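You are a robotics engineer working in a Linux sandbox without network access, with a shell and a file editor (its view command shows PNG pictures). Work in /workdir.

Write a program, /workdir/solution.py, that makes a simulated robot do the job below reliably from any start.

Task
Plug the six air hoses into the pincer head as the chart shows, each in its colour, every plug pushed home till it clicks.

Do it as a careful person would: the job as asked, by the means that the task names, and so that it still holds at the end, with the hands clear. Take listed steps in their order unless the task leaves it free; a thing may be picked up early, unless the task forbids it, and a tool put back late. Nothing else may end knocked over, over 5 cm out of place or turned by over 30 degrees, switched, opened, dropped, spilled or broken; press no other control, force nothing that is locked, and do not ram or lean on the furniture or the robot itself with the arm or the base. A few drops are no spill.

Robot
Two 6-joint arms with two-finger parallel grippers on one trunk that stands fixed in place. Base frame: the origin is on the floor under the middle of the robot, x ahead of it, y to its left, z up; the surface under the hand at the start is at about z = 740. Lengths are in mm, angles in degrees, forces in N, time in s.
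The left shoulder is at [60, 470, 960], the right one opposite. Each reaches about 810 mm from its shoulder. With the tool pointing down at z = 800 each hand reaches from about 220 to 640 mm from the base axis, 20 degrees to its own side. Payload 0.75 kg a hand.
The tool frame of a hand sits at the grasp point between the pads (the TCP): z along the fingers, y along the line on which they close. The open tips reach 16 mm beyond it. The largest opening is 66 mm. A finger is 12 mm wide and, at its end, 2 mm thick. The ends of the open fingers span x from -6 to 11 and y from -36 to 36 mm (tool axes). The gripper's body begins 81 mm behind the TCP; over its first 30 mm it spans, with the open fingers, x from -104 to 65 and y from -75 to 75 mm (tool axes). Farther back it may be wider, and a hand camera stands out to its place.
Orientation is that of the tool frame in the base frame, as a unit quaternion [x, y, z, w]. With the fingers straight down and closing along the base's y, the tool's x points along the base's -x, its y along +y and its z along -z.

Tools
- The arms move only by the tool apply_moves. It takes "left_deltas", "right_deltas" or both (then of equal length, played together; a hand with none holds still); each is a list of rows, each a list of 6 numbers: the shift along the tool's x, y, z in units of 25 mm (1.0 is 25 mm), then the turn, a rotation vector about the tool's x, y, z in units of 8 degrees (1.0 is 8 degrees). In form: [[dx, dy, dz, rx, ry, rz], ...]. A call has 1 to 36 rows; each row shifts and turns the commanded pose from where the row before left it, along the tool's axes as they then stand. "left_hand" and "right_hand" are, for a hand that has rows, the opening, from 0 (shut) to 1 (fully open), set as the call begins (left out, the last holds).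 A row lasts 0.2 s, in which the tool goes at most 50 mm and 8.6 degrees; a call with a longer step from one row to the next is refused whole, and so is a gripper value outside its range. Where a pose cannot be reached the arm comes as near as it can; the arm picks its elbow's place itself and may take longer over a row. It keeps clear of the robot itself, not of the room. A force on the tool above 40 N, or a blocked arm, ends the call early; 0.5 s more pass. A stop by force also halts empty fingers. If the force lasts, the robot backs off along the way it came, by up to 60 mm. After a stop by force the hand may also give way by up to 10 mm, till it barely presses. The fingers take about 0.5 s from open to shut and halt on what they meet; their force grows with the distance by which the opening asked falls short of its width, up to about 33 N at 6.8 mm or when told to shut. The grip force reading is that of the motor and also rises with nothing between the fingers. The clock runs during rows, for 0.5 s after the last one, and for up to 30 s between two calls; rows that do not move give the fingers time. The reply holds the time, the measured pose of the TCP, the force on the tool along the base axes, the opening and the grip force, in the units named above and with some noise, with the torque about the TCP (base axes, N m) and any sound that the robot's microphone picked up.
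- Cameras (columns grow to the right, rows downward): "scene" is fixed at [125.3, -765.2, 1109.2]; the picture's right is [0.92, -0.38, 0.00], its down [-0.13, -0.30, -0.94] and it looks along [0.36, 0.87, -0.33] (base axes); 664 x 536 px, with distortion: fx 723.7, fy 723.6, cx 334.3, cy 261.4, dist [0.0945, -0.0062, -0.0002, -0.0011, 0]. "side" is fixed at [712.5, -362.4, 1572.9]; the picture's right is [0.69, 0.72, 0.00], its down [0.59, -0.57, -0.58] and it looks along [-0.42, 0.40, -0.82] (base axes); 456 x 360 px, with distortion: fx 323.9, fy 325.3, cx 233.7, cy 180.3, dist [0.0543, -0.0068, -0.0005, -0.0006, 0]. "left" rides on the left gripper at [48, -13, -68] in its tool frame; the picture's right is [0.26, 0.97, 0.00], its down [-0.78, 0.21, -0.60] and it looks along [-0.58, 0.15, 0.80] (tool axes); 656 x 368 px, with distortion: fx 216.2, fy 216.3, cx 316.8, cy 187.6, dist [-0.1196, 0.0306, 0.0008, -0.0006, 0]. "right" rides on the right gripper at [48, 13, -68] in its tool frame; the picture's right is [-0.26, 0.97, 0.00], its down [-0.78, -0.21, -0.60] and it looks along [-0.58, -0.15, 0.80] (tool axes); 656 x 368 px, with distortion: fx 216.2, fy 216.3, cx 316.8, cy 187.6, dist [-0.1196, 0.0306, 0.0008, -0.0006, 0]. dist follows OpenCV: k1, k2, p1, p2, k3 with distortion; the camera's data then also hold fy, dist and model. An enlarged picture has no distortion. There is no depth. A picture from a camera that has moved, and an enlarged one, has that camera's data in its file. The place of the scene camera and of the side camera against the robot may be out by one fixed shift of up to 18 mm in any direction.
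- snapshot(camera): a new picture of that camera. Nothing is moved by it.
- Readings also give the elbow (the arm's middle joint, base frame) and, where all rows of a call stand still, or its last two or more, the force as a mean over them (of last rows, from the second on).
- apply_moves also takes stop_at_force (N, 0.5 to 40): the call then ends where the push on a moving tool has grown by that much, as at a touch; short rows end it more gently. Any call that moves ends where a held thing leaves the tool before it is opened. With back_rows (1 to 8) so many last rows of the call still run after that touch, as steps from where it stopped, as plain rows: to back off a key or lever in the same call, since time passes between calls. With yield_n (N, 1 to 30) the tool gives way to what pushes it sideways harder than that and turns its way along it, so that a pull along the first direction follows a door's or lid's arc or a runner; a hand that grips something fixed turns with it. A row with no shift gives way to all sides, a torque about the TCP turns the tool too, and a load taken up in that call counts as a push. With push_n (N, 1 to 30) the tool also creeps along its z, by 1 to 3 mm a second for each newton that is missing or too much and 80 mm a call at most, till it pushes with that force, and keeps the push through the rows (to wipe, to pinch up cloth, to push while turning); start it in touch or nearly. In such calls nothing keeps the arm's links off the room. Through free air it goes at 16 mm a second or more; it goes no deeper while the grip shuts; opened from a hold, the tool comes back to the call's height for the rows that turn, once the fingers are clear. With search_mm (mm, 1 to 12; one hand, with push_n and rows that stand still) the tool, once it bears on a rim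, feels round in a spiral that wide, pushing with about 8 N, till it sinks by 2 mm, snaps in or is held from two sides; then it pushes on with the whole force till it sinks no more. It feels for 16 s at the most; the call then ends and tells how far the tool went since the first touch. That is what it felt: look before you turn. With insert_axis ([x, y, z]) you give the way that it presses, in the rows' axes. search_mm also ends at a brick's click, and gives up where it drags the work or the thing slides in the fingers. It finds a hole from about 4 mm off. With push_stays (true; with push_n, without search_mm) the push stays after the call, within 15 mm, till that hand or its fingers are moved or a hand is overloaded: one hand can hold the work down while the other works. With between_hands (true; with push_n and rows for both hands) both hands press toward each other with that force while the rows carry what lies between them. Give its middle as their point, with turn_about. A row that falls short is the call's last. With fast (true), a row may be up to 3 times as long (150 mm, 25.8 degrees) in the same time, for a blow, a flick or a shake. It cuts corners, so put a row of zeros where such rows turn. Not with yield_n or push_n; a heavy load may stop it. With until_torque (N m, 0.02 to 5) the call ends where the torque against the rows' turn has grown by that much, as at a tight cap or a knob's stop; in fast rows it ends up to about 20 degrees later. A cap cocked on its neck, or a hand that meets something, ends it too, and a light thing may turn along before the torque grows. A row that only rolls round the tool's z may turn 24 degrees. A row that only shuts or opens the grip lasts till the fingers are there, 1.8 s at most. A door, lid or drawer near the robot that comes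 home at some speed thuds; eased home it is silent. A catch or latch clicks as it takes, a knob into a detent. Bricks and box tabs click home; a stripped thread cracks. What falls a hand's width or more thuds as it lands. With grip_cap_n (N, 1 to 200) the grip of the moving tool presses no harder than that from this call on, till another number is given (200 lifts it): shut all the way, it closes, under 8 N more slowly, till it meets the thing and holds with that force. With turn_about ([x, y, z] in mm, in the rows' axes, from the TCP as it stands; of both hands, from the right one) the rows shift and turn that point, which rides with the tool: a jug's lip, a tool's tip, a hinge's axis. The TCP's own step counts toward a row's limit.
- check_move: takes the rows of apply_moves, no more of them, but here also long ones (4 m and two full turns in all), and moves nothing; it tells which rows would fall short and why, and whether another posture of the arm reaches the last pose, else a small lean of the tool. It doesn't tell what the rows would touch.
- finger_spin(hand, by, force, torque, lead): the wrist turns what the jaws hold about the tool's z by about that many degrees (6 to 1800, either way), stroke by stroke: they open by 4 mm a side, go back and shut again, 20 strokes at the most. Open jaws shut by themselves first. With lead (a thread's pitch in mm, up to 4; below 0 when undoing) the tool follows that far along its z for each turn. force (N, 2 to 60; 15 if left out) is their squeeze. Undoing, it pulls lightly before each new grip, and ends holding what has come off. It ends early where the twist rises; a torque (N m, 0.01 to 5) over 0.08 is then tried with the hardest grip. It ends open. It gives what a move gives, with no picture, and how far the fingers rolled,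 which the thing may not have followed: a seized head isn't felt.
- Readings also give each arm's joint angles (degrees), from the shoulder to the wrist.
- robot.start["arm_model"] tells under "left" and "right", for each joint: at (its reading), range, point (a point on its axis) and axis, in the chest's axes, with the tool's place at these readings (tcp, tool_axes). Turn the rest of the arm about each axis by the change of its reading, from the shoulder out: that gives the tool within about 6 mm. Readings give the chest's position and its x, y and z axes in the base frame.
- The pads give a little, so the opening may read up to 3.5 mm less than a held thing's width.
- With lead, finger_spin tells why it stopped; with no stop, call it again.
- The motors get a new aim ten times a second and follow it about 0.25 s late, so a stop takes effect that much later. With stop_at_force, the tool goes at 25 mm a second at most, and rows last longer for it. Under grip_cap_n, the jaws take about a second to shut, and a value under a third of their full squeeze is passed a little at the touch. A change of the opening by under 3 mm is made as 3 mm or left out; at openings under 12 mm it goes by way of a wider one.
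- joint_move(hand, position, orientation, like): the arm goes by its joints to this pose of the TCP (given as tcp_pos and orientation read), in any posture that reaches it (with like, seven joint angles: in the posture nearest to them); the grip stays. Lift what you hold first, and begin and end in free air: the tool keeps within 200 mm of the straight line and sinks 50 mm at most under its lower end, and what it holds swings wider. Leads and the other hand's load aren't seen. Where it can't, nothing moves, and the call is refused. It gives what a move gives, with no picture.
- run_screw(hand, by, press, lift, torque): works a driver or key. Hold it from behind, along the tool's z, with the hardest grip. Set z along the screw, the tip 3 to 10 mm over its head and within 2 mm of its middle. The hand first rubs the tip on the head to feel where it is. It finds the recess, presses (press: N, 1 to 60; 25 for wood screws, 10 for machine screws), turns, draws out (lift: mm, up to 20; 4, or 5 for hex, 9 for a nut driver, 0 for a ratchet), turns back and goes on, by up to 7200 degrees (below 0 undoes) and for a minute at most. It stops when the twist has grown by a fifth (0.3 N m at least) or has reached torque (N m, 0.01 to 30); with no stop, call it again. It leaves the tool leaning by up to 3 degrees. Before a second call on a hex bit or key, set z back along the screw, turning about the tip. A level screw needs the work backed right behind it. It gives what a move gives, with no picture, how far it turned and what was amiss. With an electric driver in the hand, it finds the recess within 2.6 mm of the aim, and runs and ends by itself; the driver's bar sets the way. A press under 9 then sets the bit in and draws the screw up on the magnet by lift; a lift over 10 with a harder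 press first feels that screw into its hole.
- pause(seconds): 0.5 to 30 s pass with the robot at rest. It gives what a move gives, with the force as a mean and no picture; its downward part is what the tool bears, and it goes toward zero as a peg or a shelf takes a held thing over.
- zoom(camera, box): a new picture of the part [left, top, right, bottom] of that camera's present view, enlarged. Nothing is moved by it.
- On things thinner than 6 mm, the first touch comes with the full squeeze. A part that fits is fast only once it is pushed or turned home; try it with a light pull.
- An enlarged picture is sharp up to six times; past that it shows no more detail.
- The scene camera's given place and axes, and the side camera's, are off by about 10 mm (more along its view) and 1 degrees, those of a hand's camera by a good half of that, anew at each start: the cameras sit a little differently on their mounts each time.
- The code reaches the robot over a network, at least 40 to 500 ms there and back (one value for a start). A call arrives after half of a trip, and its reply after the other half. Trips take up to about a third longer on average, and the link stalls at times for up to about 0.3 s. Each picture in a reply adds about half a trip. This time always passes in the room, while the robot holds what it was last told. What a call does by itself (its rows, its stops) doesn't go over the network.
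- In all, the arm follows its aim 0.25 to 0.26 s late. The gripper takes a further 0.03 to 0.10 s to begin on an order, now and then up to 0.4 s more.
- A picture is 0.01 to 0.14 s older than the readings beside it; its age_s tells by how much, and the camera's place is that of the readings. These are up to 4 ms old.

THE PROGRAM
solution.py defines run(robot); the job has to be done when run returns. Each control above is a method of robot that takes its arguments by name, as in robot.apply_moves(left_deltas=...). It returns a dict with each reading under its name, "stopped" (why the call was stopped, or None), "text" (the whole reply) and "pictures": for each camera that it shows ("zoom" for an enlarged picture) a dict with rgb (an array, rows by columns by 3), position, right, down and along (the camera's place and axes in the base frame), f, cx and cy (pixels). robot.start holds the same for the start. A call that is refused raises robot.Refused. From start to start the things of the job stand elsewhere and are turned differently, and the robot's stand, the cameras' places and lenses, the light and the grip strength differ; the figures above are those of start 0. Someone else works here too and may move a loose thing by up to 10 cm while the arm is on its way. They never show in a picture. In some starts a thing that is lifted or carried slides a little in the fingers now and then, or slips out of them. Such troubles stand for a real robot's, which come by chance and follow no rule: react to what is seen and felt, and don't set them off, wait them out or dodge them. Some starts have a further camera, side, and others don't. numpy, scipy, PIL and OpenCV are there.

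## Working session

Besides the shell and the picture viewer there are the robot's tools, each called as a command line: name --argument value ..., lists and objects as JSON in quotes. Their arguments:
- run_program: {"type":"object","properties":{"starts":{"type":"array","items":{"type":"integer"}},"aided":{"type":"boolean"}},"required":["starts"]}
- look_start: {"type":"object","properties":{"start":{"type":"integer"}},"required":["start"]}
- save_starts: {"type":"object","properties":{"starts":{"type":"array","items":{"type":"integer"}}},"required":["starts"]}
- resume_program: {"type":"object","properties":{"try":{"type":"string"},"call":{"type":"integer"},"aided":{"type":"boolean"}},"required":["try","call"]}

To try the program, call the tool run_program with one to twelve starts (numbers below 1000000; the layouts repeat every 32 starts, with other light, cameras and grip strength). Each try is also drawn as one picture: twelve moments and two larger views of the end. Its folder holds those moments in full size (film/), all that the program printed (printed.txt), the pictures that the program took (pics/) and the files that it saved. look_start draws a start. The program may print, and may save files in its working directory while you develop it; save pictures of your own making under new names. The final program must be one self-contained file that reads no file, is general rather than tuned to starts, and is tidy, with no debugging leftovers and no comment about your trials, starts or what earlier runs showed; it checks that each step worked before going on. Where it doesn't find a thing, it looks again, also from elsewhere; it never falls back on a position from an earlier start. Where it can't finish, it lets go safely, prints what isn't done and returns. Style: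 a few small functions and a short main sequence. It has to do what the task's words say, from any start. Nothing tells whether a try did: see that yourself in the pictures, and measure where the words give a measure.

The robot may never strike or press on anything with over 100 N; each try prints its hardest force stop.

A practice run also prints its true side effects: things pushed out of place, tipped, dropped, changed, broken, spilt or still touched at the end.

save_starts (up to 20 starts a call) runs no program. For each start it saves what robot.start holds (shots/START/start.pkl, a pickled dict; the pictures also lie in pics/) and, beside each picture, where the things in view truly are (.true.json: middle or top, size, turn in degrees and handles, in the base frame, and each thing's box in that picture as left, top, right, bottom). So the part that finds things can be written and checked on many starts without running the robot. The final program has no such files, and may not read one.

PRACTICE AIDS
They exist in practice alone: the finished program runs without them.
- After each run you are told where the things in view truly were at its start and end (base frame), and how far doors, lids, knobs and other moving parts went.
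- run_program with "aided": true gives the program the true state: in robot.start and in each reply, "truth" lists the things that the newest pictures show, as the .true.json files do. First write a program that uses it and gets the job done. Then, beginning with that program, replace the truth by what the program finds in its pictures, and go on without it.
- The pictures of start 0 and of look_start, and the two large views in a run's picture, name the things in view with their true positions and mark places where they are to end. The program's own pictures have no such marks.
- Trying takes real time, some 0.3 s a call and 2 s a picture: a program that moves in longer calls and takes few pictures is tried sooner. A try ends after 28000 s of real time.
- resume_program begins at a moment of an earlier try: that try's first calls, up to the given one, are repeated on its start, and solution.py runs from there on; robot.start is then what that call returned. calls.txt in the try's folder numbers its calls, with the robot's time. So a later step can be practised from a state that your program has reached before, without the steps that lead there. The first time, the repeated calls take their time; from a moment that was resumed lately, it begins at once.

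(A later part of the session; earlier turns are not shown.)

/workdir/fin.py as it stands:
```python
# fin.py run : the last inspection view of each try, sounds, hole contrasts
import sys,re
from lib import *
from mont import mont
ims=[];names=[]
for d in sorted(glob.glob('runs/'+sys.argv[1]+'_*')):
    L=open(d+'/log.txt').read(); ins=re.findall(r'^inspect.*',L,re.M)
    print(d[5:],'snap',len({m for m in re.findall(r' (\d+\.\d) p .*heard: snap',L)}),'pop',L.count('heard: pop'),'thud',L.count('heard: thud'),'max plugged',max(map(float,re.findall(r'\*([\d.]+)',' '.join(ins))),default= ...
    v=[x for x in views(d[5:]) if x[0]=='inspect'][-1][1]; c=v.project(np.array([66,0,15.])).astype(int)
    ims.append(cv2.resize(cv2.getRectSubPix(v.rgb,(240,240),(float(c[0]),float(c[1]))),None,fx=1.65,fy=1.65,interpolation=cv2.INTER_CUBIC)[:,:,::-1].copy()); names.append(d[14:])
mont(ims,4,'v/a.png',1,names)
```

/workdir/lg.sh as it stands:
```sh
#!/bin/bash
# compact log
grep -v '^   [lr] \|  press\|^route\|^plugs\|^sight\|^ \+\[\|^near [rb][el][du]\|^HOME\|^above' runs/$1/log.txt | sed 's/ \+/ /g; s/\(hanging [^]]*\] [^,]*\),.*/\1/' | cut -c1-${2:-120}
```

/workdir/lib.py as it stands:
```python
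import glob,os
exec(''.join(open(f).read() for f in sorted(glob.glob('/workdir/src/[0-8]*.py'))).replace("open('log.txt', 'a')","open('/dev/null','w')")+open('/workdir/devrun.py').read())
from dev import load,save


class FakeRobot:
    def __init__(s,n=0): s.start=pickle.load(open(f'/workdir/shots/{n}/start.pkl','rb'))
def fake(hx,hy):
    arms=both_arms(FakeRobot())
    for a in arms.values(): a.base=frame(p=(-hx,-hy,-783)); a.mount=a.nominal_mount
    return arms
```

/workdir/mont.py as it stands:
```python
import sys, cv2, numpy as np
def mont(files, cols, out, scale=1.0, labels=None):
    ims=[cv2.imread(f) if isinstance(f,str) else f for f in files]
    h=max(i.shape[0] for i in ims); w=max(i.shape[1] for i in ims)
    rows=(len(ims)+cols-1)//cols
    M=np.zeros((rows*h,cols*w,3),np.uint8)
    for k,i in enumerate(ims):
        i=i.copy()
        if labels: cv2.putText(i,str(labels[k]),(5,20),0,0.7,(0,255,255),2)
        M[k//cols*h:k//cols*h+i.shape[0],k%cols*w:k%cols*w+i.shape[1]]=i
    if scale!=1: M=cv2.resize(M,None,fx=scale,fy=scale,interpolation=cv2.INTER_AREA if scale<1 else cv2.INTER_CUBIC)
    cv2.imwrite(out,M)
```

run_program --starts '[54,55,56,57,58,59,60,61,62,32,44,35]' --aided true

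```text
start 54: the program ran to its end; ended at 1819 s after 768 calls; force stops 0; side effects: none; picture: runs/046_start54/film.png
truly, at the start (base frame, mm): blue air hose middle [393.0, 351.0, 743.0]; blue hose plug middle [319.0, 281.0, 747.0], turned -34.0 degrees; blue hose plug middle [356.0, 257.0, 747.0], turned -33.0 degrees; red air hose middle [496.0, 423.0, 743.0]; red hose plug middle [482.0, 323.0, 747.0], turned 5.0 degrees; red hose plug middle [526.0, 326.0, 747.0], turned -176.0 degrees; red air hose middle [643.0, 431.0, 743.0]; red hose plug middle [596.0, 342.0, 747.0], turned -14.0 degrees; red hose plug middle [639.0, 330.0, 747.0], turned 164.0 degrees; red air hose middle [411.0, -198.0, 743.0]; red hose plug middle [382.0, -101.0, 747.0], turned -177.0 degrees; red hose plug middle [426.0, -98.0, 747.0], turned -177.0 degrees; blue air hose middle [465.0, -254.0, 743.0]; blue hose plug middle [440.0, -156.0, 747.0], turned -179.0 degrees; blue hose plug middle [484.0, -155.0, 747.0], turned 2.0 degrees; blue air hose middle [626.0, -237.0, 743.0]
truly, at the end (base frame, mm): blue air hose middle [503.0, 171.0, 878.0]; blue hose plug middle [570.0, 194.0, 791.0], turned 89.0 degrees; blue hose plug middle [438.0, 200.0, 791.0], turned -7.0 degrees; red air hose middle [487.0, 41.0, 882.0]; red hose plug middle [505.0, 5.0, 791.0], turned 93.0 degrees; red hose plug middle [438.0, 80.0, 791.0], turned 180.0 degrees; red air hose middle [481.0, 125.0, 883.0]; red hose plug middle [505.0, 100.0, 791.0], turned -3.0 degrees; red hose plug middle [438.0, 120.0, 791.0], turned 147.0 degrees; red air hose middle [489.0, 169.0, 884.0]; red hose plug middle [505.0, 195.0, 791.0], turned 88.0 degrees; red hose plug middle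 [438.0, 160.0, 791.0], turned -54.0 degrees; blue air hose middle [507.0, 91.0, 877.0]; blue hose plug middle [570.0, 100.0, 791.0], turned 76.0 degrees; blue hose plug middle [438.0, 40.0, 791.0], turned 81.0 degrees; blue air hose middle [504.0, 49.0, 861.0]
Trouble: stopped in row 9 (left hand): the held thing left the tool.

start 55: the program ran to its end; ended at 1832 s after 750 calls; force stops 1, the hardest at 40 N; side effects: none; picture: runs/046_start55/film.png
truly, at the start (base frame, mm): blue air hose middle [314.0, 413.0, 743.0]; blue hose plug middle [239.0, 345.0, 747.0], turned -35.0 degrees; blue hose plug middle [275.0, 320.0, 747.0], turned -34.0 degrees; red air hose middle [414.0, 408.0, 743.0]; red hose plug middle [368.0, 318.0, 747.0], turned -14.0 degrees; red hose plug middle [411.0, 307.0, 747.0], turned 165.0 degrees; red air hose middle [534.0, 407.0, 743.0]; red hose plug middle [508.0, 310.0, 747.0], turned -2.0 degrees; red hose plug middle [552.0, 308.0, 747.0], turned 177.0 degrees; red air hose middle [266.0, -154.0, 743.0]; red hose plug middle [218.0, -65.0, 747.0], turned -165.0 degrees; red hose plug middle [260.0, -53.0, 747.0], turned -165.0 degrees; blue air hose middle [320.0, -208.0, 745.0]; blue hose plug middle [301.0, -109.0, 747.0], turned -170.0 degrees; blue hose plug middle [344.0, -110.0, 747.0], turned 176.0 degrees; blue air hose middle [604.0, -196.0, 743.0]
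truly, at the end (base frame, mm): blue air hose middle [399.0, 143.0, 849.0]; blue hose plug middle [470.0, 195.0, 791.0], turned 91.0 degrees; blue hose plug middle [338.0, 200.0, 791.0], turned -29.0 degrees; red air hose middle [385.0, 48.0, 883.0]; red hose plug middle [405.0, 5.0, 791.0], turned 117.0 degrees; red hose plug middle [338.0, 80.0, 791.0], turned 175.0 degrees; red air hose middle [381.0, 69.0, 871.0]; red hose plug middle [405.0, 100.0, 791.0], turned 106.0 degrees; red hose plug middle [338.0, 120.0, 791.0], turned 88.0 degrees; red air hose middle [389.0, 157.0, 882.0]; red hose plug middle [405.0, 194.0, 791.0], turned 62.0 degrees; red hose plug middle [338.0, 160.0, 791.0], turned -29.0 degrees; blue air hose middle [379.0, 99.0, 832.0]; blue hose plug middle [470.0, 100.0, 791.0], turned 74.0 degrees; blue hose plug middle [338.0, 40.0, 791.0], turned 95.0 degrees; blue air hose middle [394.0, 47.0, 860.0]
Trouble: stopped in row 24 (left hand): the force on the tool passed its limit at 40 N (the readings are from after the stop).

start 56: the program ran to its end; ended at 1739 s after 684 calls; force stops 0; side effects: none; picture: runs/046_start56/film.png
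truly, at the start (base frame, mm): blue air hose middle [351.0, 355.0, 743.0]; blue hose plug middle [320.0, 258.0, 747.0], turned -4.0 degrees; blue hose plug middle [364.0, 255.0, 747.0], turned -4.0 degrees; red air hose middle [441.0, 313.0, 743.0]; red hose plug middle [410.0, 217.0, 747.0], turned -5.0 degrees; red hose plug middle [454.0, 213.0, 747.0], turned 174.0 degrees; red air hose middle [583.0, 297.0, 743.0]; red hose plug middle [598.0, 198.0, 747.0], turned 22.0 degrees; red hose plug middle [639.0, 213.0, 747.0], turned -159.0 degrees; red air hose middle [323.0, -373.0, 743.0]; red hose plug middle [311.0, -272.0, 747.0], turned 172.0 degrees; red hose plug middle [355.0, -277.0, 747.0], turned 173.0 degrees; blue air hose middle [439.0, -361.0, 743.0]; blue hose plug middle [403.0, -266.0, 747.0], turned 177.0 degrees; blue hose plug middle [447.0, -260.0, 747.0], turned 8.0 degrees; blue air hose middle [607.0, -316.0, 743.0]
truly, at the end (base frame, mm): blue air hose middle [461.0, -104.0, 885.0]; blue hose plug middle [520.0, -95.0, 791.0], turned 116.0 degrees; blue hose plug middle [388.0, -100.0, 791.0], turned 154.0 degrees; red air hose middle [432.0, -54.0, 885.0]; red hose plug middle [455.0, -94.0, 791.0], turned 98.0 degrees; red hose plug middle [388.0, -20.0, 791.0], turned 175.0 degrees; red air hose middle [421.0, -13.0, 884.0]; red hose plug middle [455.0, 0.0, 791.0], turned 99.0 degrees; red hose plug middle [388.0, 20.0, 791.0], turned 86.0 degrees; red air hose middle [434.0, 71.0, 886.0]; red hose plug middle [455.0, 95.0, 791.0], turned 72.0 degrees; red hose plug middle [388.0, 60.0, 791.0], turned 1.0 degrees; blue air hose middle [461.0, 105.0, 884.0]; blue hose plug middle [520.0, 95.0, 791.0], turned 67.0 degrees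; blue hose plug middle [388.0, 100.0, 791.0], turned 20.0 degrees; blue air hose middle [454.0, -26.0, 883.0]

start 57: the program ran to its end; ended at 1651 s after 687 calls; force stops 0; side effects: none; picture: runs/046_start57/film.png
truly, at the start (base frame, mm): blue air hose middle [258.0, 228.0, 743.0]; blue hose plug middle [263.0, 127.0, 747.0], turned 16.0 degrees; blue hose plug middle [306.0, 138.0, 747.0], turned 16.0 degrees; red air hose middle [432.0, 251.0, 743.0]; red hose plug middle [422.0, 150.0, 747.0], turned 8.0 degrees; red hose plug middle [466.0, 156.0, 747.0], turned -173.0 degrees; red air hose middle [594.0, 269.0, 743.0]; red hose plug middle [554.0, 176.0, 747.0], turned -10.0 degrees; red hose plug middle [597.0, 168.0, 747.0], turned 169.0 degrees; red air hose middle [254.0, -323.0, 743.0]; red hose plug middle [268.0, -223.0, 747.0], turned 157.0 degrees; red hose plug middle [309.0, -238.0, 747.0], turned 156.0 degrees; blue air hose middle [403.0, -361.0, 743.0]; blue hose plug middle [405.0, -260.0, 747.0], turned 156.0 degrees; blue hose plug middle [448.0, -271.0, 747.0], turned -13.0 degrees; blue air hose middle [523.0, -397.0, 743.0]
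truly, at the end (base frame, mm): blue air hose middle [459.0, -126.0, 880.0]; blue hose plug middle [520.0, -145.0, 791.0], turned 88.0 degrees; blue hose plug middle [388.0, -150.0, 791.0], turned -125.0 degrees; red air hose middle [433.0, -109.0, 884.0]; red hose plug middle [455.0, -144.0, 791.0], turned 118.0 degrees; red hose plug middle [388.0, -70.0, 791.0], turned 170.0 degrees; red air hose middle [438.0, -4.0, 875.0]; red hose plug middle [455.0, 45.0, 791.0], turned 108.0 degrees; red hose plug middle [388.0, 10.0, 791.0], turned 54.0 degrees; red air hose middle [435.0, -20.0, 885.0]; red hose plug middle [455.0, -50.0, 791.0], turned 72.0 degrees; red hose plug middle [388.0, -30.0, 791.0], turned 37.0 degrees; blue air hose middle [462.0, 51.0, 884.0]; blue hose plug middle [520.0, 45.0, 791.0], turned 74.0 degrees; blue hose plug middle [388.0, 50.0, 791.0], turned 7.0 degrees; blue air hose middle [451.0, -52.0, 874.0]

start 58: the program ran to its end; ended at 2160 s after 868 calls; force stops 0; side effects: none; picture: runs/046_start58/film.png
truly, at the start (base frame, mm): blue air hose middle [311.0, 357.0, 743.0]; blue hose plug middle [332.0, 258.0, 747.0], turned 25.0 degrees; blue hose plug middle [372.0, 276.0, 747.0], turned 26.0 degrees; red air hose middle [482.0, 304.0, 743.0]; red hose plug middle [430.0, 217.0, 747.0], turned -18.0 degrees; red hose plug middle [471.0, 203.0, 747.0], turned 161.0 degrees; red air hose middle [559.0, 320.0, 743.0]; red hose plug middle [514.0, 229.0, 747.0], turned -13.0 degrees; red hose plug middle [557.0, 219.0, 747.0], turned 166.0 degrees; red air hose middle [345.0, -289.0, 743.0]; red hose plug middle [325.0, -189.0, 747.0], turned 177.0 degrees; red hose plug middle [370.0, -191.0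, 747.0], turned 178.0 degrees; blue air hose middle [455.0, -337.0, 743.0]; blue hose plug middle [392.0, -258.0, 747.0], turned -159.0 degrees; blue hose plug middle [432.0, -239.0, 747.0], turned 26.0 degrees; blue air hose middle [668.0, -272.0, 743.0]
truly, at the end (base frame, mm): blue air hose middle [472.0, -66.0, 813.0]; blue hose plug middle [520.0, 0.0, 791.0], turned 101.0 degrees; blue hose plug middle [388.0, -60.0, 791.0], turned 167.0 degrees; red air hose middle [431.0, -63.0, 884.0]; red hose plug middle [455.0, -95.0, 791.0], turned 97.0 degrees; red hose plug middle [388.0, -20.0, 792.0], turned 177.0 degrees; red air hose middle [431.0, -26.0, 875.0]; red hose plug middle [455.0, 0.0, 791.0], turned 92.0 degrees; red hose plug middle [388.0, 20.0, 791.0], turned 94.0 degrees; red air hose middle [432.0, 78.0, 887.0]; red hose plug middle [455.0, 95.0, 791.0], turned 74.0 degrees; red hose plug middle [388.0, 60.0, 791.0], turned 14.0 degrees; blue air hose middle [462.0, 107.0, 883.0]; blue hose plug middle [520.0, 95.0, 791.0], turned 76.0 degrees; blue hose plug middle [388.0, 100.0, 791.0], turned 21.0 degrees; blue air hose middle [444.0, -46.0, 852.0]
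Trouble: a plug slipped out of the fingers.
Trouble: the plug in port RIGHT blue did not click.
Trouble: the plug in port RIGHT blue did not click.

start 59: the program ran to its end; ended at 1530 s after 659 calls; force stops 0; side effects: none; picture: runs/046_start59/film.png
truly, at the start (base frame, mm): blue air hose middle [359.0, 381.0, 743.0]; blue hose plug middle [346.0, 281.0, 747.0], turned 6.0 degrees; blue hose plug middle [390.0, 285.0, 747.0], turned 6.0 degrees; red air hose middle [390.0, 303.0, 744.0]; red hose plug middle [393.0, 202.0, 747.0], turned -166.0 degrees; red hose plug middle [436.0, 213.0, 747.0], turned -165.0 degrees; red air hose middle [462.0, 312.0, 743.0]; red hose plug middle [494.0, 216.0, 747.0], turned 32.0 degrees; red hose plug middle [532.0, 239.0, 747.0], turned -150.0 degrees; red air hose middle [289.0, -339.0, 743.0]; red hose plug middle [331.0, -247.0, 747.0], turned 141.0 degrees; red hose plug middle [366.0, -274.0, 747.0], turned 142.0 degrees; blue air hose middle [447.0, -298.0, 743.0]; blue hose plug middle [413.0, -203.0, 747.0], turned 177.0 degrees; blue hose plug middle [456.0, -197.0, 747.0], turned 8.0 degrees; blue air hose middle [521.0, -293.0, 743.0]
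truly, at the end (base frame, mm): blue air hose middle [461.0, -104.0, 885.0]; blue hose plug middle [520.0, -95.0, 791.0], turned 109.0 degrees; blue hose plug middle [388.0, -100.0, 791.0], turned 158.0 degrees; red air hose middle [430.0, -29.0, 874.0]; red hose plug middle [455.0, 0.0, 791.0], turned 99.0 degrees; red hose plug middle [388.0, 20.0, 791.0], turned 81.0 degrees; red air hose middle [428.0, -61.0, 885.0]; red hose plug middle [455.0, -95.0, 791.0], turned 99.0 degrees; red hose plug middle [388.0, -20.0, 791.0], turned 173.0 degrees; red air hose middle [432.0, 75.0, 887.0]; red hose plug middle [455.0, 94.0, 791.0], turned 88.0 degrees; red hose plug middle [388.0, 60.0, 791.0], turned 11.0 degrees; blue air hose middle [461.0, 104.0, 884.0]; blue hose plug middle [520.0, 94.0, 791.0], turned 69.0 degrees; blue hose plug middle [388.0, 100.0, 791.0], turned 22.0 degrees; blue air hose middle [470.0, -57.0, 815.0]

start 60: the program ran to its end; ended at 1807 s after 749 calls; force stops 0; side effects: none; picture: runs/046_start60/film.png
truly, at the start (base frame, mm): blue air hose middle [330.0, 428.0, 743.0]; blue hose plug middle [332.0, 327.0, 747.0], turned 15.0 degrees; blue hose plug middle [375.0, 338.0, 747.0], turned 15.0 degrees; red air hose middle [499.0, 415.0, 743.0]; red hose plug middle [434.0, 338.0, 747.0], turned -27.0 degrees; red hose plug middle [473.0, 318.0, 747.0], turned 152.0 degrees; red air hose middle [702.0, 385.0, 743.0]; red hose plug middle [652.0, 297.0, 747.0], turned -16.0 degrees; red hose plug middle [694.0, 284.0, 747.0], turned 163.0 degrees; red air hose middle [339.0, -220.0, 743.0]; red hose plug middle [312.0, -122.0, 747.0], turned -179.0 degrees; red hose plug middle [356.0, -120.0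, 747.0], turned -178.0 degrees; blue air hose middle [554.0, -239.0, 743.0]; blue hose plug middle [481.0, -169.0, 747.0], turned -157.0 degrees; blue hose plug middle [518.0, -145.0, 747.0], turned 34.0 degrees; blue air hose middle [659.0, -231.0, 743.0]
truly, at the end (base frame, mm): blue air hose middle [509.0, 8.0, 884.0]; blue hose plug middle [570.0, 5.0, 791.0], turned 67.0 degrees; blue hose plug middle [438.0, 0.0, 791.0], turned -164.0 degrees; red air hose middle [487.0, 44.0, 883.0]; red hose plug middle [505.0, 6.0, 791.0], turned 89.0 degrees; red hose plug middle [438.0, 80.0, 791.0], turned 171.0 degrees; red air hose middle [478.0, 85.0, 882.0]; red hose plug middle [505.0, 100.0, 791.0], turned 5.0 degrees; red hose plug middle [438.0, 120.0, 791.0], turned 125.0 degrees; red air hose middle [487.0, 166.0, 884.0]; red hose plug middle [505.0, 195.0, 791.0], turned 80.0 degrees; red hose plug middle [438.0, 160.0, 791.0], turned -38.0 degrees; blue air hose middle [514.0, 181.0, 880.0]; blue hose plug middle [570.0, 195.0, 791.0], turned 67.0 degrees; blue hose plug middle [438.0, 200.0, 791.0], turned -54.0 degrees; blue air hose middle [502.0, 63.0, 883.0]

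start 61: the program ran to its end; ended at 2017 s after 626 calls; force stops 2, the hardest at 40 N; side effects: none; picture: runs/046_start61/film.png
truly, at the start (base frame, mm): blue air hose middle [333.0, 392.0, 743.0]; blue hose plug middle [330.0, 290.0, 747.0], turned 11.0 degrees; blue hose plug middle [373.0, 299.0, 747.0], turned 12.0 degrees; red air hose middle [524.0, 369.0, 743.0]; red hose plug middle [469.0, 285.0, 747.0], turned -20.0 degrees; red hose plug middle [510.0, 269.0, 747.0], turned 159.0 degrees; red air hose middle [646.0, 379.0, 743.0]; red hose plug middle [640.0, 278.0, 747.0], turned 10.0 degrees; red hose plug middle [684.0, 286.0, 747.0], turned -171.0 degrees; red air hose middle [340.0, -259.0, 743.0]; red hose plug middle [350.0, -158.0, 747.0], turned 160.0 degrees; red hose plug middle [392.0, -172.0, 747.0], turned 161.0 degrees; blue air hose middle [457.0, -309.0, 743.0]; blue hose plug middle [439.0, -210.0, 747.0], turned 167.0 degrees; blue hose plug middle [483.0, -212.0, 747.0], turned -2.0 degrees; blue air hose middle [590.0, -314.0, 743.0]
truly, at the end (base frame, mm): blue air hose middle [333.0, 392.0, 743.0]; blue hose plug middle [330.0, 290.0, 747.0], turned 11.0 degrees; blue hose plug middle [373.0, 299.0, 747.0], turned 12.0 degrees; red air hose middle [524.0, 369.0, 743.0]; red hose plug middle [469.0, 285.0, 747.0], turned -20.0 degrees; red hose plug middle [510.0, 269.0, 747.0], turned 159.0 degrees; red air hose middle [400.0, 160.0, 771.0]; red hose plug middle [352.0, 299.0, 750.0], turned 177.0 degrees; red hose plug middle [325.0, 41.0, 748.0], turned 136.0 degrees; red air hose middle [472.0, 95.0, 880.0]; red hose plug middle [505.0, 50.0, 791.0], turned 79.0 degrees; red hose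 plug middle [438.0, 70.0, 791.0], turned 41.0 degrees; blue air hose middle [484.0, 59.0, 836.0]; blue hose plug middle [570.0, 50.0, 791.0], turned 85.0 degrees; blue hose plug middle [438.0, -10.0, 792.0], turned 57.0 degrees; blue air hose middle [590.0, -314.0, 743.0]
Trouble: the plug has come out of port 2.
Trouble: the hose's free end was not seen.
Trouble: the hose's free end was not seen.
Trouble: the hose's free end was not seen.
Trouble: the hose's free end was not seen.
Trouble: the hose's free end was not seen.
Trouble: the hose's free end was not seen.
Trouble: the hose's free end was not seen.
Not done: the hose from port 2 to LEFT red.
Not done: the hose from port 1 to LEFT blue.
Not done: the hose from port 4 to RIGHT red.
Not done: the hose from port 6 to RIGHT blue.

start 62: the program ran to its end; ended at 1783 s after 729 calls; force stops 0; side effects: none; picture: runs/046_start62/film.png
truly, at the start (base frame, mm): blue air hose middle [326.0, 222.0, 743.0]; blue hose plug middle [267.0, 139.0, 747.0], turned -22.0 degrees; blue hose plug middle [307.0, 122.0, 747.0], turned -22.0 degrees; red air hose middle [404.0, 304.0, 743.0]; red hose plug middle [376.0, 208.0, 747.0], turned -3.0 degrees; red hose plug middle [420.0, 205.0, 747.0], turned 176.0 degrees; red air hose middle [575.0, 251.0, 743.0]; red hose plug middle [567.0, 150.0, 747.0], turned 8.0 degrees; red hose plug middle [610.0, 156.0, 747.0], turned -173.0 degrees; red air hose middle [307.0, -371.0, 743.0]; red hose plug middle [300.0, -270.0, 747.0], turned 170.0 degrees; red hose plug middle [344.0, -276.0, 747.0], turned 171.0 degrees; blue air hose middle [405.0, -400.0, 743.0]; blue hose plug middle [416.0, -300.0, 747.0], turned 151.0 degrees; blue hose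 plug middle [457.0, -314.0, 747.0], turned -18.0 degrees; blue air hose middle [582.0, -392.0, 743.0]
truly, at the end (base frame, mm): blue air hose middle [458.0, -175.0, 849.0]; blue hose plug middle [520.0, -145.0, 791.0], turned 94.0 degrees; blue hose plug middle [388.0, -150.0, 791.0], turned -123.0 degrees; red air hose middle [435.0, -103.0, 883.0]; red hose plug middle [455.0, -145.0, 791.0], turned 117.0 degrees; red hose plug middle [388.0, -70.0, 791.0], turned 164.0 degrees; red air hose middle [428.0, -29.0, 828.0]; red hose plug middle [455.0, 45.0, 791.0], turned 21.0 degrees; red hose plug middle [388.0, 10.0, 791.0], turned 69.0 degrees; red air hose middle [435.0, -27.0, 886.0]; red hose plug middle [455.0, -50.0, 791.0], turned 77.0 degrees; red hose plug middle [388.0, -30.0, 791.0], turned 19.0 degrees; blue air hose middle [461.0, 49.0, 884.0]; blue hose plug middle [520.0, 44.0, 791.0], turned 70.0 degrees; blue hose plug middle [388.0, 50.0, 791.0], turned 1.0 degrees; blue air hose middle [454.0, -58.0, 878.0]
Trouble: stopped in row 7 (right hand): the held thing left the tool.
Trouble: stopped in row 12 (left hand): the held thing left the tool.

start 32: the program ran to its end; ended at 1582 s after 694 calls; force stops 0; side effects: none; picture: runs/046_start32/film.png
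truly, at the start (base frame, mm): blue air hose middle [282.0, 370.0, 743.0]; blue hose plug middle [268.0, 269.0, 747.0], turned 5.0 degrees; blue hose plug middle [312.0, 273.0, 747.0], turned 6.0 degrees; red air hose middle [422.0, 379.0, 743.0]; red hose plug middle [384.0, 285.0, 747.0], turned -9.0 degrees; red hose plug middle [428.0, 278.0, 747.0], turned 170.0 degrees; red air hose middle [524.0, 373.0, 743.0]; red hose plug middle [534.0, 273.0, 747.0], turned 19.0 degrees; red hose plug middle [576.0, 287.0, 747.0], turned -162.0 degrees; red air hose middle [289.0, -278.0, 744.0]; red hose plug middle [231.0, -197.0, 747.0], turned 24.0 degrees; red hose plug middle [269.0, -177.0, 747.0], turned -123.0 degrees; blue air hose middle [322.0, -270.0, 744.0]; blue hose plug middle [333.0, -170.0, 747.0], turned -19.0 degrees; blue hose plug middle [376.0, -183.0, 747.0], turned -20.0 degrees; blue air hose middle [503.0, -278.0, 743.0]
truly, at the end (base frame, mm): blue air hose middle [411.0, -47.0, 885.0]; blue hose plug middle [470.0, -45.0, 791.0], turned 114.0 degrees; blue hose plug middle [338.0, -50.0, 791.0], turned 177.0 degrees; red air hose middle [384.0, 0.0, 884.0]; red hose plug middle [405.0, -44.0, 791.0], turned 109.0 degrees; red hose plug middle [338.0, 30.0, 791.0], turned 174.0 degrees; red air hose middle [382.0, 23.0, 874.0]; red hose plug middle [405.0, 50.0, 791.0], turned 106.0 degrees; red hose plug middle [338.0, 70.0, 791.0], turned 99.0 degrees; red air hose middle [380.0, 130.0, 888.0]; red hose plug middle [405.0, 145.0, 791.0], turned 88.0 degrees; red hose plug middle [338.0, 110.0, 791.0], turned 17.0 degrees; blue air hose middle [413.0, 145.0, 882.0]; blue hose plug middle [470.0, 144.0, 791.0], turned 98.0 degrees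; blue hose plug middle [338.0, 150.0, 791.0], turned -57.0 degrees; blue air hose middle [404.0, 36.0, 881.0]

start 44: the program ran to its end; ended at 1556 s after 679 calls; force stops 0; side effects: none; picture: runs/046_start44/film.png
truly, at the start (base frame, mm): blue air hose middle [264.0, 339.0, 743.0]; blue hose plug middle [213.0, 251.0, 747.0], turned -17.0 degrees; blue hose plug middle [255.0, 238.0, 747.0], turned -17.0 degrees; red air hose middle [344.0, 348.0, 743.0]; red hose plug middle [319.0, 250.0, 747.0], turned -1.0 degrees; red hose plug middle [363.0, 249.0, 747.0], turned 178.0 degrees; red air hose middle [559.0, 351.0, 743.0]; red hose plug middle [482.0, 286.0, 747.0], turned -37.0 degrees; red hose plug middle [516.0, 260.0, 747.0], turned 142.0 degrees; red air hose middle [239.0, -252.0, 743.0]; red hose plug middle [210.0, -154.0, 747.0], turned -178.0 degrees; red hose plug middle [254.0, -152.0, 747.0], turned -177.0 degrees; blue air hose middle [332.0, -299.0, 743.0]; blue hose plug middle [323.0, -199.0, 747.0], turned 162.0 degrees; blue hose plug middle [367.0, -205.0, 747.0], turned -7.0 degrees; blue air hose middle [542.0, -284.0, 743.0]
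truly, at the end (base frame, mm): blue air hose middle [412.0, -45.0, 884.0]; blue hose plug middle [470.0, -45.0, 791.0], turned 105.0 degrees; blue hose plug middle [338.0, -50.0, 791.0], turned -165.0 degrees; red air hose middle [387.0, 2.0, 882.0]; red hose plug middle [405.0, -45.0, 791.0], turned 112.0 degrees; red hose plug middle [338.0, 30.0, 791.0], turned 177.0 degrees; red air hose middle [372.0, 37.0, 884.0]; red hose plug middle [405.0, 50.0, 791.0], turned 97.0 degrees; red hose plug middle [338.0, 70.0, 791.0], turned 89.0 degrees; red air hose middle [375.0, 155.0, 883.0]; red hose plug middle [405.0, 145.0, 791.0], turned 83.0 degrees; red hose plug middle [338.0, 111.0, 791.0], turned 46.0 degrees; blue air hose middle [415.0, 152.0, 881.0]; blue hose plug middle [470.0, 144.0, 791.0], turned 63.0 degrees; blue hose plug middle [338.0, 150.0, 791.0], turned -48.0 degrees; blue air hose middle [409.0, 24.0, 882.0]

start 35: the program ran to its end; ended at 1546 s after 552 calls; force stops 3, the hardest at 41 N; side effects: none; picture: runs/046_start35/film.png
truly, at the start (base frame, mm): blue air hose middle [258.0, 281.0, 743.0]; blue hose plug middle [206.0, 194.0, 747.0], turned -17.0 degrees; blue hose plug middle [248.0, 181.0, 747.0], turned -17.0 degrees; red air hose middle [390.0, 291.0, 743.0]; red hose plug middle [328.0, 212.0, 747.0], turned -25.0 degrees; red hose plug middle [367.0, 193.0, 747.0], turned 154.0 degrees; red air hose middle [494.0, 304.0, 743.0]; red hose plug middle [465.0, 207.0, 747.0], turned -4.0 degrees; red hose plug middle [509.0, 204.0, 747.0], turned 175.0 degrees; red air hose middle [235.0, -405.0, 743.0]; red hose plug middle [218.0, -299.0, 747.0], turned 180.0 degrees; red hose plug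 middle [265.0, -314.0, 747.0], turned 177.0 degrees; blue air hose middle [333.0, -343.0, 743.0]; blue hose plug middle [321.0, -241.0, 747.0], turned 177.0 degrees; blue hose plug middle [363.0, -250.0, 747.0], turned -7.0 degrees; blue air hose middle [420.0, -408.0, 743.0]
truly, at the end (base frame, mm): blue air hose middle [258.0, 281.0, 743.0]; blue hose plug middle [206.0, 194.0, 747.0], turned -17.0 degrees; blue hose plug middle [248.0, 181.0, 747.0], turned -17.0 degrees; red air hose middle [391.0, 291.0, 743.0]; red hose plug middle [328.0, 212.0, 747.0], turned 154.0 degrees; red hose plug middle [366.0, 193.0, 747.0], turned 152.0 degrees; red air hose middle [364.0, -90.0, 820.0]; red hose plug middle [405.0, -50.0, 791.0], turned 118.0 degrees; red hose plug middle [338.0, -30.0, 791.0], turned 99.0 degrees; red air hose middle [359.0, 61.0, 781.0]; red hose plug middle [354.0, 158.0, 751.0], turned 115.0 degrees; red hose plug middle [338.0, -69.0, 797.0], turned -158.0 degrees; blue air hose middle [333.0, -343.0, 743.0]; blue hose plug middle [321.0, -241.0, 747.0], turned 177.0 degrees; blue hose plug middle [363.0, -250.0, 747.0], turned -7.0 degrees; blue air hose middle [390.0, -28.0, 830.0]
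Trouble: stopped in row 5 (right hand): the held thing left the tool.
Trouble: the plug did not enter port 4.
Trouble: the plug did not sit properly in the fingers.
Trouble: the plug did not sit properly in the fingers.
Trouble: the plug did not stay in port 4.
Trouble: stopped in row 15 (left hand): the force on the tool passed its limit at 40 N (the readings are from after the stop).
Trouble: stopped in row 17 (left hand): the force on the tool passed its limit at 40 N (the readings are from after the stop).
Trouble: stopped in row 16 (left hand): the force on the tool passed its limit at 41 N (the readings are from after the stop).
Not done: the hose from port 2 to LEFT red.
Not done: the hose from port 1 to LEFT blue.
Not done: the hose from port 4 to RIGHT red.
Not done: the hose from port 6 to RIGHT blue.
```

```bash
cd /workdir && python3 fin.py 046 && ./lg.sh 046_start61 140 | sed -n '/HOSE (.2/,$p' | head -60
```

```text
046_start32 snap 12 pop 0 thud 0 max plugged 1.3 SNAG 0 PECK 0 stands 0.46
046_start35 snap 4 pop 0 thud 0 max plugged 0.9 SNAG 0 PECK 4 stands 0.25
046_start44 snap 12 pop 0 thud 0 max plugged 1.1 SNAG 0 PECK 0 stands 0.47
046_start54 snap 12 pop 0 thud 0 max plugged 1.0 SNAG 0 PECK 0 stands 0.44
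046_start55 snap 12 pop 0 thud 0 max plugged 1.3 SNAG 0 PECK 0 stands 0.49
046_start56 snap 12 pop 0 thud 0 max plugged 1.0 SNAG 0 PECK 0 stands 0.51
046_start57 snap 12 pop 0 thud 0 max plugged 1.0 SNAG 0 PECK 0 stands 0.44
046_start58 snap 12 pop 0 thud 0 max plugged 1.1 SNAG 0 PECK 0 stands 0.45
046_start59 snap 12 pop 0 thud 0 max plugged 1.0 SNAG 0 PECK 0 stands 0.47
046_start60 snap 12 pop 0 thud 0 max plugged 1.0 SNAG 0 PECK 0 stands 0.46
046_start61 snap 4 pop 0 thud 0 max plugged 1.0 SNAG 2 PECK 0 stands 0.55
046_start62 snap 12 pop 0 thud 0 max plugged 1.1 SNAG 0 PECK 0 stands 0.48
HOSE ('2', 'LEFT red') 706.5
near left red[202.1 228.4 -36.2]h-79p0s0.57 (42, 0)
shut [ 7.4 0. 17.5] [7.4 0. 6.7]
hanging [-84.7 -48.7 215. ] [red[-87.4 -79.4 223. ]h0p-88s0.46
shut [ 9.1 0. 14. ] [7.4 0. 6.7]
PORT LEFT red left -70 3 797.6
held [ 8.4 0. 17. ] tip [23.9 0. 31.2] ang 42.6 -0.0 [0.46, 0.48, 0.48]
started [-0.2 -0.1 -6.6]
stands [-0.7 1.2 1.8] 0.65
PORT 4 right 20 47 828.0
held [11.2 0.1 14.5] tip [26.7 -0.2 28.6] ang 42.4 -0.8 [0.42, 0.46, 0.46]
started [-0.1 -0.3 -6.4]
stands [-0.4 0.1 2. ] 0.61
PORT 4 left -20 48 870.2
shut [ 7.9 0. 13.8] [7.4 0. 6.7]
PORT 2 left -70 10 906.5
held [ 7.9 0.3 12. ] tip [25.3 -0.2 23.8] ang 34.2 -1.5 [0.43, 0.43, 0.43]
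started [ 0.3 -1.5 -7.1]
stands [ 0.6 -2.6 -0.8] 0.62
PORT 2 left -70 10 949.2
TROUBLE the plug has come out of port 2 961.9
PORT LEFT red left -70 3 966.2
shut [ 8.2 -0. 13.9] [ 7.5 -0. 6.7]
hanging [-84.7 -48.7 215. ] [red[ -75.8 -142.3 234.8]h-75p-76s0.17
hanging [-84.7 -48.7 280. ] [red[-116.5 -137.9 296.1]h74p-53s0.18
hanging [-84.7 -48.7 215. ] [red[ -80. -142.8 237.2]h-25p-68s0.18
hanging [-84.7 -48.7 335. ] [red[ -81. -128.4 317. ]h159p-77s0.18
hanging [-84.7 -48.7 155. ] [red[-78.1 -63.8 104.5]h-43p-42s0.24
TROUBLE the hose's free end was not seen 1133.0
hanging [-84.7 -48.7 215. ] [red[ -78.4 -142.6 233.5]h-3p-67s0.20
hanging [-84.7 -48.7 280. ] [red[-112.8 -140.6 291.1]h62p-50s0.13
hanging [-84.7 -48.7 215. ] [red[ -54.5 -135. 224.9]h-19p-71s0.27
hanging [-84.7 -48.7 335. ] [red[ -80.8 -128.5 317.1]h159p-77s0.18
hanging [-84.7 -48.7 155. ] [red[-80.5 -77.3 112.5]h6p-64s0.22
TROUBLE the hose's free end was not seen 1273.4
hanging [-84.7 -48.7 215. ] [red[ -78.1 -141.4 235.5]h-14p-70s0.17
hanging [-84.7 -48.7 280. ] [red[-107.6 -146.7 277.2]h20p-67s0.09
hanging [-84.7 -48.7 215. ] [red[ -79.8 -136.7 237.4]h-35p-78s0.20
hanging [-84.7 -48.7 335. ] [red[ -66.9 -117.6 296.9]h-55p-55s0.17
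hanging [-84.7 -48.7 155. ] [red[-69.5 -39.7 88.3]h61p-62s0.25
TROUBLE the hose's free end was not seen 1415.2
hanging [-84.7 -48.7 215. ] [red[ -81.1 -140.9 238.8]h-53p-73s0.18
hanging [-84.7 -48.7 280. ] [red[-106.4 -146.3 279.2]h23p-59s0.10
hanging [-84.7 -48.7 215. ] [red[ -46.8 -131.7 222.8]h-20p-72s0.30
hanging [-84.7 -48.7 335. ] [red[ -80.8 -128. 315.1]h162p-75s0.19
hanging [-84.7 -48.7 155. ] [red[-80.3 -67. 110.2]h-54p-24s0.27
TROUBLE the hose's free end was not seen 1557.7
hanging [-84.7 -48.7 215. ] [red[ -46.2 -130.8 222.3]h-19p-72s0.29
hanging [-84.7 -48.7 280. ] [red[-115.4 -139.8 279.8]h67p-79s0.06
hanging [-84.7 -48.7 215. ] [red[ -46.8 -130.9 222.9]h-20p-72s0.30
hanging [-84.7 -48.7 335. ] [red[ -79.9 -127.1 316.9]h161p-76s0.18
hanging [-84.7 -48.7 155. ] [red[-78. -63.1 104.3]h-42p-42s0.24
TROUBLE the hose's free end was not seen 1699.6
hanging [-84.7 -48.7 215. ] [red[ -63.8 -135.3 231.5]h10p-72s0.28
hanging [-84.7 -48.7 280. ] [red[-111.6 -136.9 283.2]h50p-63s0.10
hanging [-84.7 -48.7 215. ] [red[ -63.4 -136.5 230.8]h-19p-75s0.25
hanging [-84.7 -48.7 335. ] [red[ -80.7 -128.2 317.1]h159p-77s0.18
hanging [-84.7 -48.7 155. ] [red[-78.5 -75.1 108.7]h9p-66s0.21
TROUBLE the hose's free end was not seen 1841.3
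hanging [-84.7 -48.7 215. ] [red[ -47.2 -131.5 221.9]h-20p-72s0.29
```

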